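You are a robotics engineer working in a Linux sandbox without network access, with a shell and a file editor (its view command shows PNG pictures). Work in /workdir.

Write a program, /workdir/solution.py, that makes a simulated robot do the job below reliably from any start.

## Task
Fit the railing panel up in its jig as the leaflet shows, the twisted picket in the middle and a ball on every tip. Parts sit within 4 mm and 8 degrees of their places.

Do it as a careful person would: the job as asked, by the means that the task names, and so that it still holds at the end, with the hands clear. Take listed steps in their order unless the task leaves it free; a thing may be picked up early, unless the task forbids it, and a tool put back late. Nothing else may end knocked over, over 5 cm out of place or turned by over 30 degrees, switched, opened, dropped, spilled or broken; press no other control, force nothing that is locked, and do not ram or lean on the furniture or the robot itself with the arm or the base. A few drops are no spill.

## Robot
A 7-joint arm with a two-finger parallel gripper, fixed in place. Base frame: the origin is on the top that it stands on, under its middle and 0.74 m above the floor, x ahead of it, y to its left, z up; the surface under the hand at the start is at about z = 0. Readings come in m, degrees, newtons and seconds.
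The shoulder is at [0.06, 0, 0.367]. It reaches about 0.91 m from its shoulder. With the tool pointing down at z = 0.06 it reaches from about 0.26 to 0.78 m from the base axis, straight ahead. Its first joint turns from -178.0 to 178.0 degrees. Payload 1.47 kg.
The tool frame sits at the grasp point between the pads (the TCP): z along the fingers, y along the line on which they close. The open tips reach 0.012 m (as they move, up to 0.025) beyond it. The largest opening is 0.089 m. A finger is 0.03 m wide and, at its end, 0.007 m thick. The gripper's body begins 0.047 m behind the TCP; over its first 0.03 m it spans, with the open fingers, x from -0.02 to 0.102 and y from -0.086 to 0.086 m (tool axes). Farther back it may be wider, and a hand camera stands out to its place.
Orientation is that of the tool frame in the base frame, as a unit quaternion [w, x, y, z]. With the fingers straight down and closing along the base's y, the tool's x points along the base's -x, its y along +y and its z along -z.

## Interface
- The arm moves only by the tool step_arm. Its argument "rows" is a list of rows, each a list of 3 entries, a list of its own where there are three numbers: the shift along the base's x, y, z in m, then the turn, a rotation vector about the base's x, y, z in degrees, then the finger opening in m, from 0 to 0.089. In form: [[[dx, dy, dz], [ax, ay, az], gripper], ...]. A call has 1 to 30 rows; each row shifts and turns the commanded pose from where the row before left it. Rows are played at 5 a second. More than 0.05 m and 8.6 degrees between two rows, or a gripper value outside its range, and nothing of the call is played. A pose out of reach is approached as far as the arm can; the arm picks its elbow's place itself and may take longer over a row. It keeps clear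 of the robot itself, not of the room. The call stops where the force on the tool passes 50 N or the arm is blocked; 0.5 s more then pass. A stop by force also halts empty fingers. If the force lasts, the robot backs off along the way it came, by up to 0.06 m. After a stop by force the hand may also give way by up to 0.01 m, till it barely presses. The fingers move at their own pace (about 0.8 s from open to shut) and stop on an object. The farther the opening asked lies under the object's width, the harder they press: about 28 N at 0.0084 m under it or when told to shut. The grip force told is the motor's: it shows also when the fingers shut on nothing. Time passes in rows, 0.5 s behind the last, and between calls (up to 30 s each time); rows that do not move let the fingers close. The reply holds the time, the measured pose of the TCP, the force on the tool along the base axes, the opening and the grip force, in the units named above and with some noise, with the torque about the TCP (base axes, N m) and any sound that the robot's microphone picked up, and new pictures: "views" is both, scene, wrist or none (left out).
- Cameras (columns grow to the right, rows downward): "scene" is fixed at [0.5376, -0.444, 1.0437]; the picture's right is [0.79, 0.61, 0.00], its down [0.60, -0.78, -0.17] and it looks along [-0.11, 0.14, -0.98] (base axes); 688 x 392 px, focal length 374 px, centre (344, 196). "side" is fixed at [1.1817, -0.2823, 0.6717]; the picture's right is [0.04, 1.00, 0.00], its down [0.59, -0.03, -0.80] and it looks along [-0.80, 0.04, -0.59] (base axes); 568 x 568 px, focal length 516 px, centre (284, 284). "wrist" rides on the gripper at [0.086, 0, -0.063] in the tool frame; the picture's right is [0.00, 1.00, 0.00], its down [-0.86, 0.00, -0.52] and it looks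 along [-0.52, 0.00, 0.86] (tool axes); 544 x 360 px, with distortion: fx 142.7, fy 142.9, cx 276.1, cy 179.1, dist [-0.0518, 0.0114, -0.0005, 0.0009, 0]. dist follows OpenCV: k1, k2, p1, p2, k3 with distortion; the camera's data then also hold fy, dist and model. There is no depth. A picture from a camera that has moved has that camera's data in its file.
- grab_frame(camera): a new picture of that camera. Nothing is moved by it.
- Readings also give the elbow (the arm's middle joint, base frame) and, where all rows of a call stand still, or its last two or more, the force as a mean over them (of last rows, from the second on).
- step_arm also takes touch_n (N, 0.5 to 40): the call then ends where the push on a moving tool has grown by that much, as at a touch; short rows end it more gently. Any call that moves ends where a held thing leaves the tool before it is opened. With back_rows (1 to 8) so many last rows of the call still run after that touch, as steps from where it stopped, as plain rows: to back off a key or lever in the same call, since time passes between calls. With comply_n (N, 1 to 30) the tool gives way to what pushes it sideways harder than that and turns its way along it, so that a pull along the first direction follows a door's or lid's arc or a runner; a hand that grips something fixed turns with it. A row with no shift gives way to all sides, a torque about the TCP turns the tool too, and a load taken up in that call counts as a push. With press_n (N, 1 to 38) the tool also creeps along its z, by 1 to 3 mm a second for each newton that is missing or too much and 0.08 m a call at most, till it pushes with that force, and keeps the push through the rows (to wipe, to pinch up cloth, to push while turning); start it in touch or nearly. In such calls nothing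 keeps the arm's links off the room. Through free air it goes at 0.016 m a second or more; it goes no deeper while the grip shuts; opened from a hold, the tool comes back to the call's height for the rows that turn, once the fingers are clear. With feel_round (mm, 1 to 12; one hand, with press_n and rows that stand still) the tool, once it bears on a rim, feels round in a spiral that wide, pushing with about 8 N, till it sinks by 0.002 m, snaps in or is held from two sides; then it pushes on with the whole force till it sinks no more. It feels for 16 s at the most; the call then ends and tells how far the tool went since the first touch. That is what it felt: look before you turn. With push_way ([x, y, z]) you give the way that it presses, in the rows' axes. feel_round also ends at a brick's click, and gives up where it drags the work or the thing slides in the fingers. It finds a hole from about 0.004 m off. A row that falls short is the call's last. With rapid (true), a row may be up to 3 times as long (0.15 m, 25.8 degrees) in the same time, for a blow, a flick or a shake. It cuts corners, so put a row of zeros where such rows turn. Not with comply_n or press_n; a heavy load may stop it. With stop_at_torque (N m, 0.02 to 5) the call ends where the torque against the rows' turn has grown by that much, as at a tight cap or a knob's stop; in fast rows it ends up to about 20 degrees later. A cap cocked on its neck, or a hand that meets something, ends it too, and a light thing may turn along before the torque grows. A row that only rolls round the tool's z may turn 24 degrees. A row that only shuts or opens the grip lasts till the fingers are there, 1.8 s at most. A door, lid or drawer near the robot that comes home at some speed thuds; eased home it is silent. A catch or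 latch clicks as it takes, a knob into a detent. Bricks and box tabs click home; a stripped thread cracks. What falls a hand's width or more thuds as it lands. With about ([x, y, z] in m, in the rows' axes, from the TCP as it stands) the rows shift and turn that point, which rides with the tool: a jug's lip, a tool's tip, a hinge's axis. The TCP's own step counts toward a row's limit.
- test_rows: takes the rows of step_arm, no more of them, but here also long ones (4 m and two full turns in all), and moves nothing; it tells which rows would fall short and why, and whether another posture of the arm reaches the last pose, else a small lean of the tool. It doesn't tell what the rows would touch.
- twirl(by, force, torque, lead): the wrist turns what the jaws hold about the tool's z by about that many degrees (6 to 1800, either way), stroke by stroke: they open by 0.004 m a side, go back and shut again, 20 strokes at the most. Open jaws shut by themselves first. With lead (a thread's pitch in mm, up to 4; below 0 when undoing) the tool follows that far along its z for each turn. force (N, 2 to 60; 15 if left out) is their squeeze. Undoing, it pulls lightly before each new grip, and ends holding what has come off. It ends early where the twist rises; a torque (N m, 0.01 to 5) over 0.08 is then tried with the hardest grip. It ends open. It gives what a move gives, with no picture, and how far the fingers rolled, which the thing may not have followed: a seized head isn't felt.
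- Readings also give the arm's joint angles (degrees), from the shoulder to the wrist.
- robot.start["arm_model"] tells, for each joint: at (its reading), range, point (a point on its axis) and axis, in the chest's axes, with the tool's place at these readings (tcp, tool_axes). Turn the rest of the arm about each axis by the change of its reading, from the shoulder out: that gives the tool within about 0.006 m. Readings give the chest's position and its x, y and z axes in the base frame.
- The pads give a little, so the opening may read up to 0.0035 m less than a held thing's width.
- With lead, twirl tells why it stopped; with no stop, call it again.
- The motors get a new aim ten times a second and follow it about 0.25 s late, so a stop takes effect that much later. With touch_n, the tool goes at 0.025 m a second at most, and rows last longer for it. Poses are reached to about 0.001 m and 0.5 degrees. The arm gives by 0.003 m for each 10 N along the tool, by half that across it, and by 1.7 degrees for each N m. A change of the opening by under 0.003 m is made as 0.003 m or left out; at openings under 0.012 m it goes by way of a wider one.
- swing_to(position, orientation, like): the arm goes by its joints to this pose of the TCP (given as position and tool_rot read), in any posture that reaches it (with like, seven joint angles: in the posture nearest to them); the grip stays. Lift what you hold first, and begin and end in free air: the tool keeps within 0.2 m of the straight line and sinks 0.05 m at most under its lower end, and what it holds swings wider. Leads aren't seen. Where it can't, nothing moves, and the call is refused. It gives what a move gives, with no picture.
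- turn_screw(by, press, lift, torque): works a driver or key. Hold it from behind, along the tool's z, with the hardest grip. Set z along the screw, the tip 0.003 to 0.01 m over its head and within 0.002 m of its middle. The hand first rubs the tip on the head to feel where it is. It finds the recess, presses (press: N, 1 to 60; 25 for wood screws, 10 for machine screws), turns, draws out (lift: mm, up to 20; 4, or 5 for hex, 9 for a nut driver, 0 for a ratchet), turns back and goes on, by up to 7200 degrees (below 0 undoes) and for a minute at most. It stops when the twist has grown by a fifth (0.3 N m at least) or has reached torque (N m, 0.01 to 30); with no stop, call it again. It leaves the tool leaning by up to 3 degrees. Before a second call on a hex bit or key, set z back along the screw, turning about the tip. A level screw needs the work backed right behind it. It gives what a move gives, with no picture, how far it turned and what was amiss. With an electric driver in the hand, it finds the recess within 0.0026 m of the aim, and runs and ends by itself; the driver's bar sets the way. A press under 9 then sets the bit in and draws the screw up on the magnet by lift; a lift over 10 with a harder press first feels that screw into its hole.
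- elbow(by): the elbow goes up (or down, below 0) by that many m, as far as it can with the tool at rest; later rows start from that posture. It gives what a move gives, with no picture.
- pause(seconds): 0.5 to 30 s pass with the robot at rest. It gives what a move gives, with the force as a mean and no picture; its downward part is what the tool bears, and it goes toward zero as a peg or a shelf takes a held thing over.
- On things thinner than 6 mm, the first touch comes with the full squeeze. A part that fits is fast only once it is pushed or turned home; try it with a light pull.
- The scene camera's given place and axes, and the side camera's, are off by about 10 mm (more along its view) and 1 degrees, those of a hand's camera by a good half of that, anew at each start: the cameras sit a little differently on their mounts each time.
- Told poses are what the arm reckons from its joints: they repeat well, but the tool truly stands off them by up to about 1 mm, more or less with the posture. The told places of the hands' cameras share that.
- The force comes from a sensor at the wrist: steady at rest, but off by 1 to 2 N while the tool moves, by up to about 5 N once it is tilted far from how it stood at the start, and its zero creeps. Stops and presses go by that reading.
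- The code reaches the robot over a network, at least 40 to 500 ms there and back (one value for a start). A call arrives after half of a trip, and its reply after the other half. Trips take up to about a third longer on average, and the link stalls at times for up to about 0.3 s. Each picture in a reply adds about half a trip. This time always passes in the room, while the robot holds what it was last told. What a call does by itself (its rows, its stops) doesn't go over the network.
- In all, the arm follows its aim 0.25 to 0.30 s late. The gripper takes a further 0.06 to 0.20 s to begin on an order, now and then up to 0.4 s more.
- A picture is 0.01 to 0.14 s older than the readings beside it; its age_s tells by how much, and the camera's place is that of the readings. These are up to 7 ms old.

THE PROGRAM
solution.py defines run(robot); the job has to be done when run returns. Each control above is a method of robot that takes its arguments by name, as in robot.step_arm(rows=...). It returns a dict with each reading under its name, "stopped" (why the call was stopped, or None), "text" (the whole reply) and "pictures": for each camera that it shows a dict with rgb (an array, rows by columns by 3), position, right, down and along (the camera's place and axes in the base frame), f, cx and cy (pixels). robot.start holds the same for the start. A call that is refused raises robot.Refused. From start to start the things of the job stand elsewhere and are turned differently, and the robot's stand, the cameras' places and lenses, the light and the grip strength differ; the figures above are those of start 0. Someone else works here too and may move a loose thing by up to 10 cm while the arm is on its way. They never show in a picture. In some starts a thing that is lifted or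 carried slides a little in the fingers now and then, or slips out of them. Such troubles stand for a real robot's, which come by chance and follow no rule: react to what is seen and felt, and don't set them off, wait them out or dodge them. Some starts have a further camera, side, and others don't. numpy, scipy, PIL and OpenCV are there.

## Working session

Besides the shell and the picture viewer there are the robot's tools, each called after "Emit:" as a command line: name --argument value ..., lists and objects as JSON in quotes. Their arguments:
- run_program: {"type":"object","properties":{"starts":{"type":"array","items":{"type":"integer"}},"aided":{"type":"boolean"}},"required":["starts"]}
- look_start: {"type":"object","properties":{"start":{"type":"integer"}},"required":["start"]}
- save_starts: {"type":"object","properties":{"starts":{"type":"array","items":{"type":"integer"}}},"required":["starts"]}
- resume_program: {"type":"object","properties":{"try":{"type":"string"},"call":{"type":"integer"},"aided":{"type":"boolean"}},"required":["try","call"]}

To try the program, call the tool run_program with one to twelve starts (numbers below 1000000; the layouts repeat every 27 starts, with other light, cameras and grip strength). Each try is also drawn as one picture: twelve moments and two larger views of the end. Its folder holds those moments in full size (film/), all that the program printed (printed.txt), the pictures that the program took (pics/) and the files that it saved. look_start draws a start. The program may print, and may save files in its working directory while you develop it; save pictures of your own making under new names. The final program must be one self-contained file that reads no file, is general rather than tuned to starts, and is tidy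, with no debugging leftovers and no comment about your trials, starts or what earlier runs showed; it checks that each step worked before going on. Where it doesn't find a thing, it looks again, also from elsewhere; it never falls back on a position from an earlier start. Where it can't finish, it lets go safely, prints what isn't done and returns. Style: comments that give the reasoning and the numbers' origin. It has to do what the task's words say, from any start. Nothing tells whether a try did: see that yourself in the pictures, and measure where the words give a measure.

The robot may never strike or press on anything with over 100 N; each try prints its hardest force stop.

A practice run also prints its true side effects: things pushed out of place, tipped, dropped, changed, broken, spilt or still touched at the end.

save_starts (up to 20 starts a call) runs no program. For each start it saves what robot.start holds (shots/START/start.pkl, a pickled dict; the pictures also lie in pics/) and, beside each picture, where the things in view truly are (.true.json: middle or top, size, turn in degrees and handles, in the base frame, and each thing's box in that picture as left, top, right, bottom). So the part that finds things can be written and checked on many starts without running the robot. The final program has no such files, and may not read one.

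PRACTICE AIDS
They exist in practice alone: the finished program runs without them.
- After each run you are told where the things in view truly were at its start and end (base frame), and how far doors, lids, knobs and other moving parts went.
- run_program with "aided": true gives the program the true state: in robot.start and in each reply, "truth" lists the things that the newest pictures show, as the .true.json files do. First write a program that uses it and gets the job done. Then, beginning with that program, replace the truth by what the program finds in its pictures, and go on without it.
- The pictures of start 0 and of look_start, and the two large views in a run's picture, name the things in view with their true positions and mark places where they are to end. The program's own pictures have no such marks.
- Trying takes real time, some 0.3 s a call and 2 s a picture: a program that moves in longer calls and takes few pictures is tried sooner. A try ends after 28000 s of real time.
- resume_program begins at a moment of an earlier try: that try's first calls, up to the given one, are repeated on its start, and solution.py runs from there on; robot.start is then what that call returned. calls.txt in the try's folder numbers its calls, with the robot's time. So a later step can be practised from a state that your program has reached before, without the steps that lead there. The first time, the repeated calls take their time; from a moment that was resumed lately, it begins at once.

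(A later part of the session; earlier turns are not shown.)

```bash
cd /workdir; cmp solution.py dev/final_070.py && echo final; grep -n -i -E "truth|open\(|pickle|debug|trial|\bstarts?\b [0-9]|earlier run|TODO|import " solution.py; python3 -m pyflakes solution.py; awk 'length>120' solution.py | wc -l
```

```text
final
3:from collections import Counter, namedtuple
4:from functools import cached_property, lru_cache, partial
5:from itertools import cycle, product
7:import cv2
8:import numpy as np
9:from scipy.ndimage import gaussian_filter1d
10:from scipy.spatial.transform import Rotation
1822:        It starts 28 mm up, for 20 mm of engagement and room for what it may have sunk in the jaws.
0
python3.13: No module named pyflakes
```

Emit:
run_program --starts '[275,276,277]'

```text
start 275: the program ran to its end; ended at 890 s after 471 calls; force stops 0; side effects: none; picture: runs/074_start275/film.png
truly, at the start (base frame, m): punched tube rail middle [0.41, -0.357, 0.01], turned -1.0 degrees; punched flat rail middle [0.39, -0.48, 0.004], turned 2.0 degrees; end post middle [0.17, -0.374, 0.098], turned 0.0 degrees; end post middle [0.17, -0.324, 0.098], turned 0.0 degrees; plain picket middle [0.17, -0.274, 0.094], turned 0.0 degrees; twisted picket middle [0.17, -0.224, 0.094], turned 0.0 degrees; plain picket middle [0.17, -0.174, 0.094], turned 0.0 degrees; cast picket shoe middle [0.662, -0.37, 0.012], turned -13.0 degrees; cast picket shoe middle [0.786, -0.294, 0.012], turned -26.0 degrees; large ball finial middle [0.606, -0.371, 0.026], turned -1.0 degrees; small ball finial middle [0.668, -0.116, 0.02], turned -1.0 degrees; small ball finial middle [0.677, -0.301, 0.02], turned -2.0 degrees; small ball finial middle [0.625, -0.062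, 0.02], turned -5.0 degrees; large ball finial middle [0.655, -0.423, 0.026], turned 1.0 degrees
truly, at the end (base frame, m): punched tube rail middle [0.43, -0.264, 0.018], turned 0.0 degrees; punched flat rail middle [0.43, -0.264, 0.172], turned 0.0 degrees; end post middle [0.3, -0.264, 0.098], turned 3.0 degrees; end post middle [0.56, -0.264, 0.098], turned 3.0 degrees; plain picket middle [0.495, -0.264, 0.098], turned -88.0 degrees; twisted picket middle [0.43, -0.264, 0.098], turned 2.0 degrees; plain picket middle [0.365, -0.264, 0.098], turned 3.0 degrees; cast picket shoe middle [0.365, -0.264, 0.04], turned -178.0 degrees; cast picket shoe middle [0.494, -0.264, 0.04], turned -89.0 degrees; large ball finial middle [0.3, -0.265, 0.202], turned -88.0 degrees; small ball finial middle [0.43, -0.265, 0.196], turned -88.0 degrees; small ball finial middle [0.494, -0.264, 0.196], turned 2.0 degrees; small ball finial middle [0.365, -0.264, 0.196], turned -87.0 degrees; large ball finial middle [0.56, -0.264, 0.202], turned -88.0 degrees; leaflet middle [0.435, 0.088, 0.133], turned 7.0 degrees
Trying again: the held thing left the tool; the commanded pose is now the measured one
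The panel is fitted up.

start 276: the program ran to its end; ended at 789 s after 424 calls; force stops 0; side effects: none; picture: runs/074_start276/film.png
truly, at the start (base frame, m): punched tube rail middle [0.406, -0.363, 0.01], turned -9.0 degrees; punched flat rail middle [0.305, -0.431, 0.015], turned 0.0 degrees; end post middle [0.17, -0.374, 0.098], turned 0.0 degrees; end post middle [0.17, -0.324, 0.098], turned 0.0 degrees; plain picket middle [0.17, -0.274, 0.094], turned 0.0 degrees; twisted picket middle [0.17, -0.224, 0.094], turned 0.0 degrees; plain picket middle [0.17, -0.174, 0.094], turned 0.0 degrees; cast picket shoe middle [0.682, -0.427, 0.012], turned -31.0 degrees; cast picket shoe middle [0.736, -0.406, 0.012], turned -16.0 degrees; large ball finial middle [0.664, -0.323, 0.026], turned -5.0 degrees; small ball finial middle [0.602, -0.187, 0.02], turned -2.0 degrees; small ball finial middle [0.767, -0.244, 0.02], turned -2.0 degrees; small ball finial middle [0.582, -0.118, 0.02], turned 33.0 degrees; large ball finial middle [0.725, -0.319, 0.026], turned -3.0 degrees
truly, at the end (base frame, m): punched tube rail middle [0.43, -0.264, 0.018], turned 0.0 degrees; punched flat rail middle [0.43, -0.264, 0.172], turned 0.0 degrees; end post middle [0.3, -0.264, 0.098], turned 3.0 degrees; end post middle [0.56, -0.264, 0.098], turned 1.0 degrees; plain picket middle [0.495, -0.264, 0.098], turned 3.0 degrees; twisted picket middle [0.43, -0.264, 0.098], turned 2.0 degrees; plain picket middle [0.365, -0.264, 0.098], turned 2.0 degrees; cast picket shoe middle [0.365, -0.264, 0.04], turned -88.0 degrees; cast picket shoe middle [0.495, -0.264, 0.04], turned -87.0 degrees; large ball finial middle [0.3, -0.265, 0.202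], turned -88.0 degrees; small ball finial middle [0.43, -0.265, 0.196], turned -88.0 degrees; small ball finial middle [0.495, -0.265, 0.196], turned -88.0 degrees; small ball finial middle [0.365, -0.265, 0.196], turned -88.0 degrees; large ball finial middle [0.56, -0.265, 0.202], turned -89.0 degrees; leaflet middle [0.561, 0.069, 0.133], turned 7.0 degrees
Trying again: the large ball is not where it was
The panel is fitted up.

start 277: the program ran to its end; ended at 908 s after 496 calls; force stops 0; side effects: none; picture: runs/074_start277/film.png
truly, at the start (base frame, m): punched tube rail middle [0.385, -0.352, 0.01], turned -9.0 degrees; punched flat rail middle [0.512, -0.455, 0.016], turned 0.0 degrees; end post middle [0.17, -0.374, 0.098], turned 0.0 degrees; end post middle [0.17, -0.324, 0.098], turned 0.0 degrees; plain picket middle [0.17, -0.274, 0.094], turned 0.0 degrees; twisted picket middle [0.17, -0.224, 0.094], turned 0.0 degrees; plain picket middle [0.17, -0.174, 0.094], turned 0.0 degrees; cast picket shoe middle [0.578, -0.387, 0.012], turned -5.0 degrees; cast picket shoe middle [0.646, -0.235, 0.012], turned 17.0 degrees; large ball finial middle [0.664, -0.287, 0.026], turned 3.0 degrees; small ball finial middle [0.601, -0.336, 0.02], turned -10.0 degrees; small ball finial middle [0.761, -0.152, 0.02], turned 16.0 degrees; small ball finial middle [0.66, -0.182, 0.02], turned 37.0 degrees; large ball finial middle [0.762, -0.296, 0.026], turned -35.0 degrees; leaflet middle [0.442, 0.011, 0.133], turned -9.0 degrees
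truly, at the end (base frame, m): punched tube rail middle [0.43, -0.264, 0.018], turned 0.0 degrees; punched flat rail middle [0.43, -0.264, 0.172], turned 0.0 degrees; end post middle [0.3, -0.264, 0.098], turned 1.0 degrees; end post middle [0.56, -0.264, 0.098], turned 3.0 degrees; plain picket middle [0.495, -0.264, 0.098], turned 2.0 degrees; twisted picket middle [0.43, -0.264, 0.098], turned 2.0 degrees; plain picket middle [0.365, -0.264, 0.098], turned 2.0 degrees; cast picket shoe middle [0.364, -0.264, 0.04], turned -89.0 degrees; cast picket shoe middle [0.495, -0.264, 0.04], turned -87.0 degrees; large ball finial middle [0.56, -0.264, 0.202], turned 1.0 degrees; small ball finial middle [0.365, -0.265, 0.196], turned -88.0 degrees; small ball finial middle [0.495, -0.264, 0.196], turned -88.0 degrees; small ball finial middle [0.43, -0.264, 0.196], turned -88.0 degrees; large ball finial middle [0.3, -0.264, 0.202], turned -176.0 degrees; leaflet middle [0.442, 0.011, 0.133], turned -9.0 degrees
Trying again: the large ball is not where it was
The panel is fitted up.
```

View /workdir/runs/074_start277/film.png

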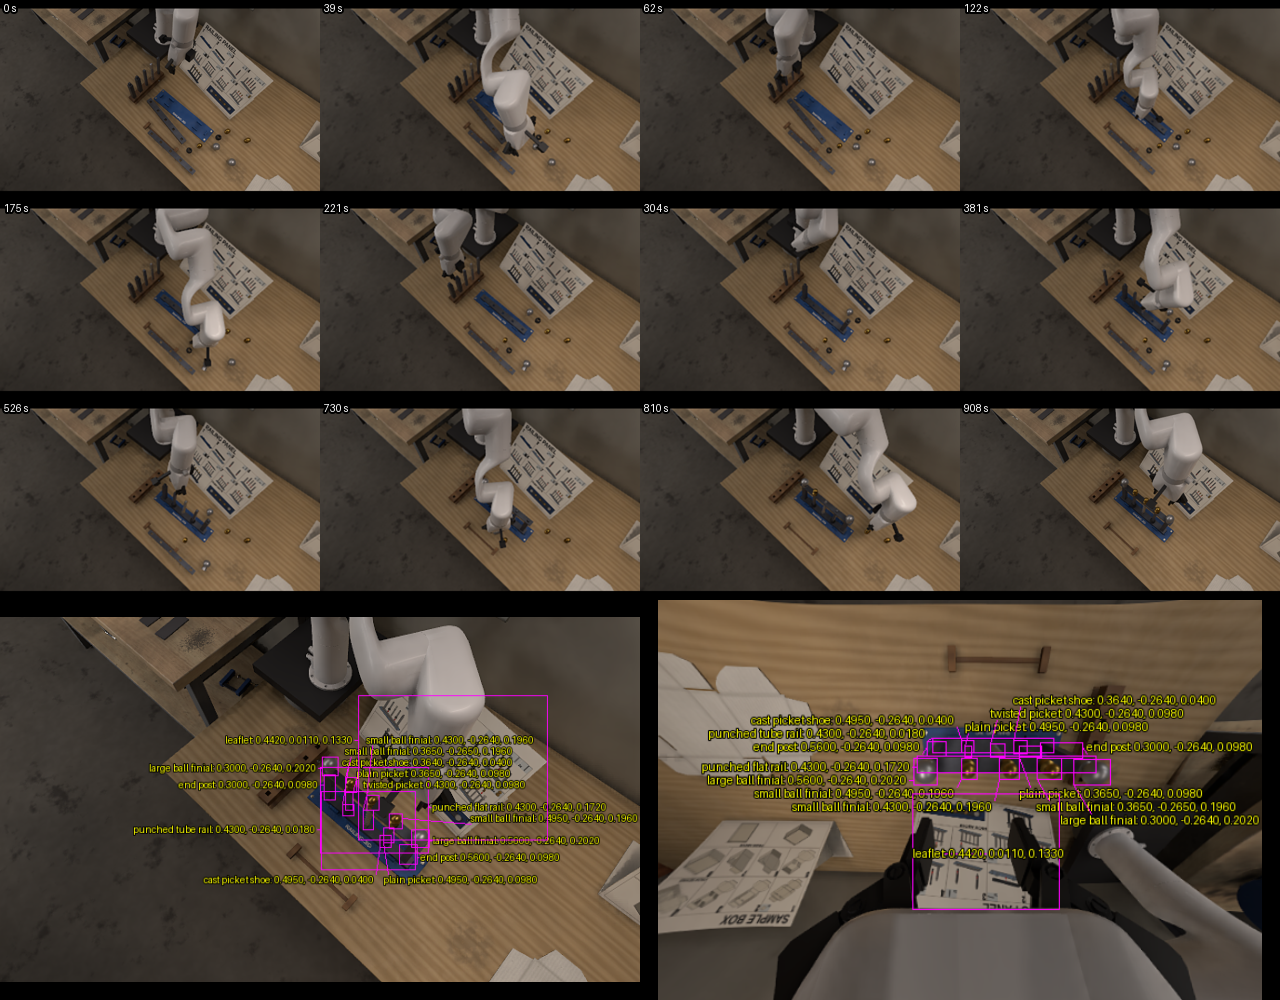

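```bash
cd /workdir; cmp solution.py dev/final_070.py && echo final; for d in runs/070_start* runs/071_start* runs/074_start*; do echo $d $(cmp -s $d/solution.py solution.py && echo same) slips=$(grep -c -E "left the tool|slipped out" $d/printed.txt) notwhere=$(grep -c "not where" $d/printed.txt) badgrip=$(grep -c "jaws closed" $d/printed.txt); done
```

```text
final
runs/070_start265 same slips=4 notwhere=1 badgrip=1
runs/070_start266 same slips=0 notwhere=0 badgrip=0
runs/070_start267 same slips=4 notwhere=0 badgrip=0
runs/070_start268 same slips=0 notwhere=0 badgrip=0
runs/071_start269 same slips=0 notwhere=0 badgrip=0
runs/071_start270 same slips=0 notwhere=0 badgrip=0
runs/071_start271 same slips=1 notwhere=1 badgrip=0
runs/071_start272 same slips=2 notwhere=0 badgrip=1
runs/071_start273 same slips=0 notwhere=0 badgrip=0
runs/071_start274 same slips=0 notwhere=1 badgrip=0
runs/074_start275 same slips=1 notwhere=0 badgrip=0
runs/074_start276 same slips=0 notwhere=1 badgrip=0
runs/074_start277 same slips=0 notwhere=1 badgrip=0
```

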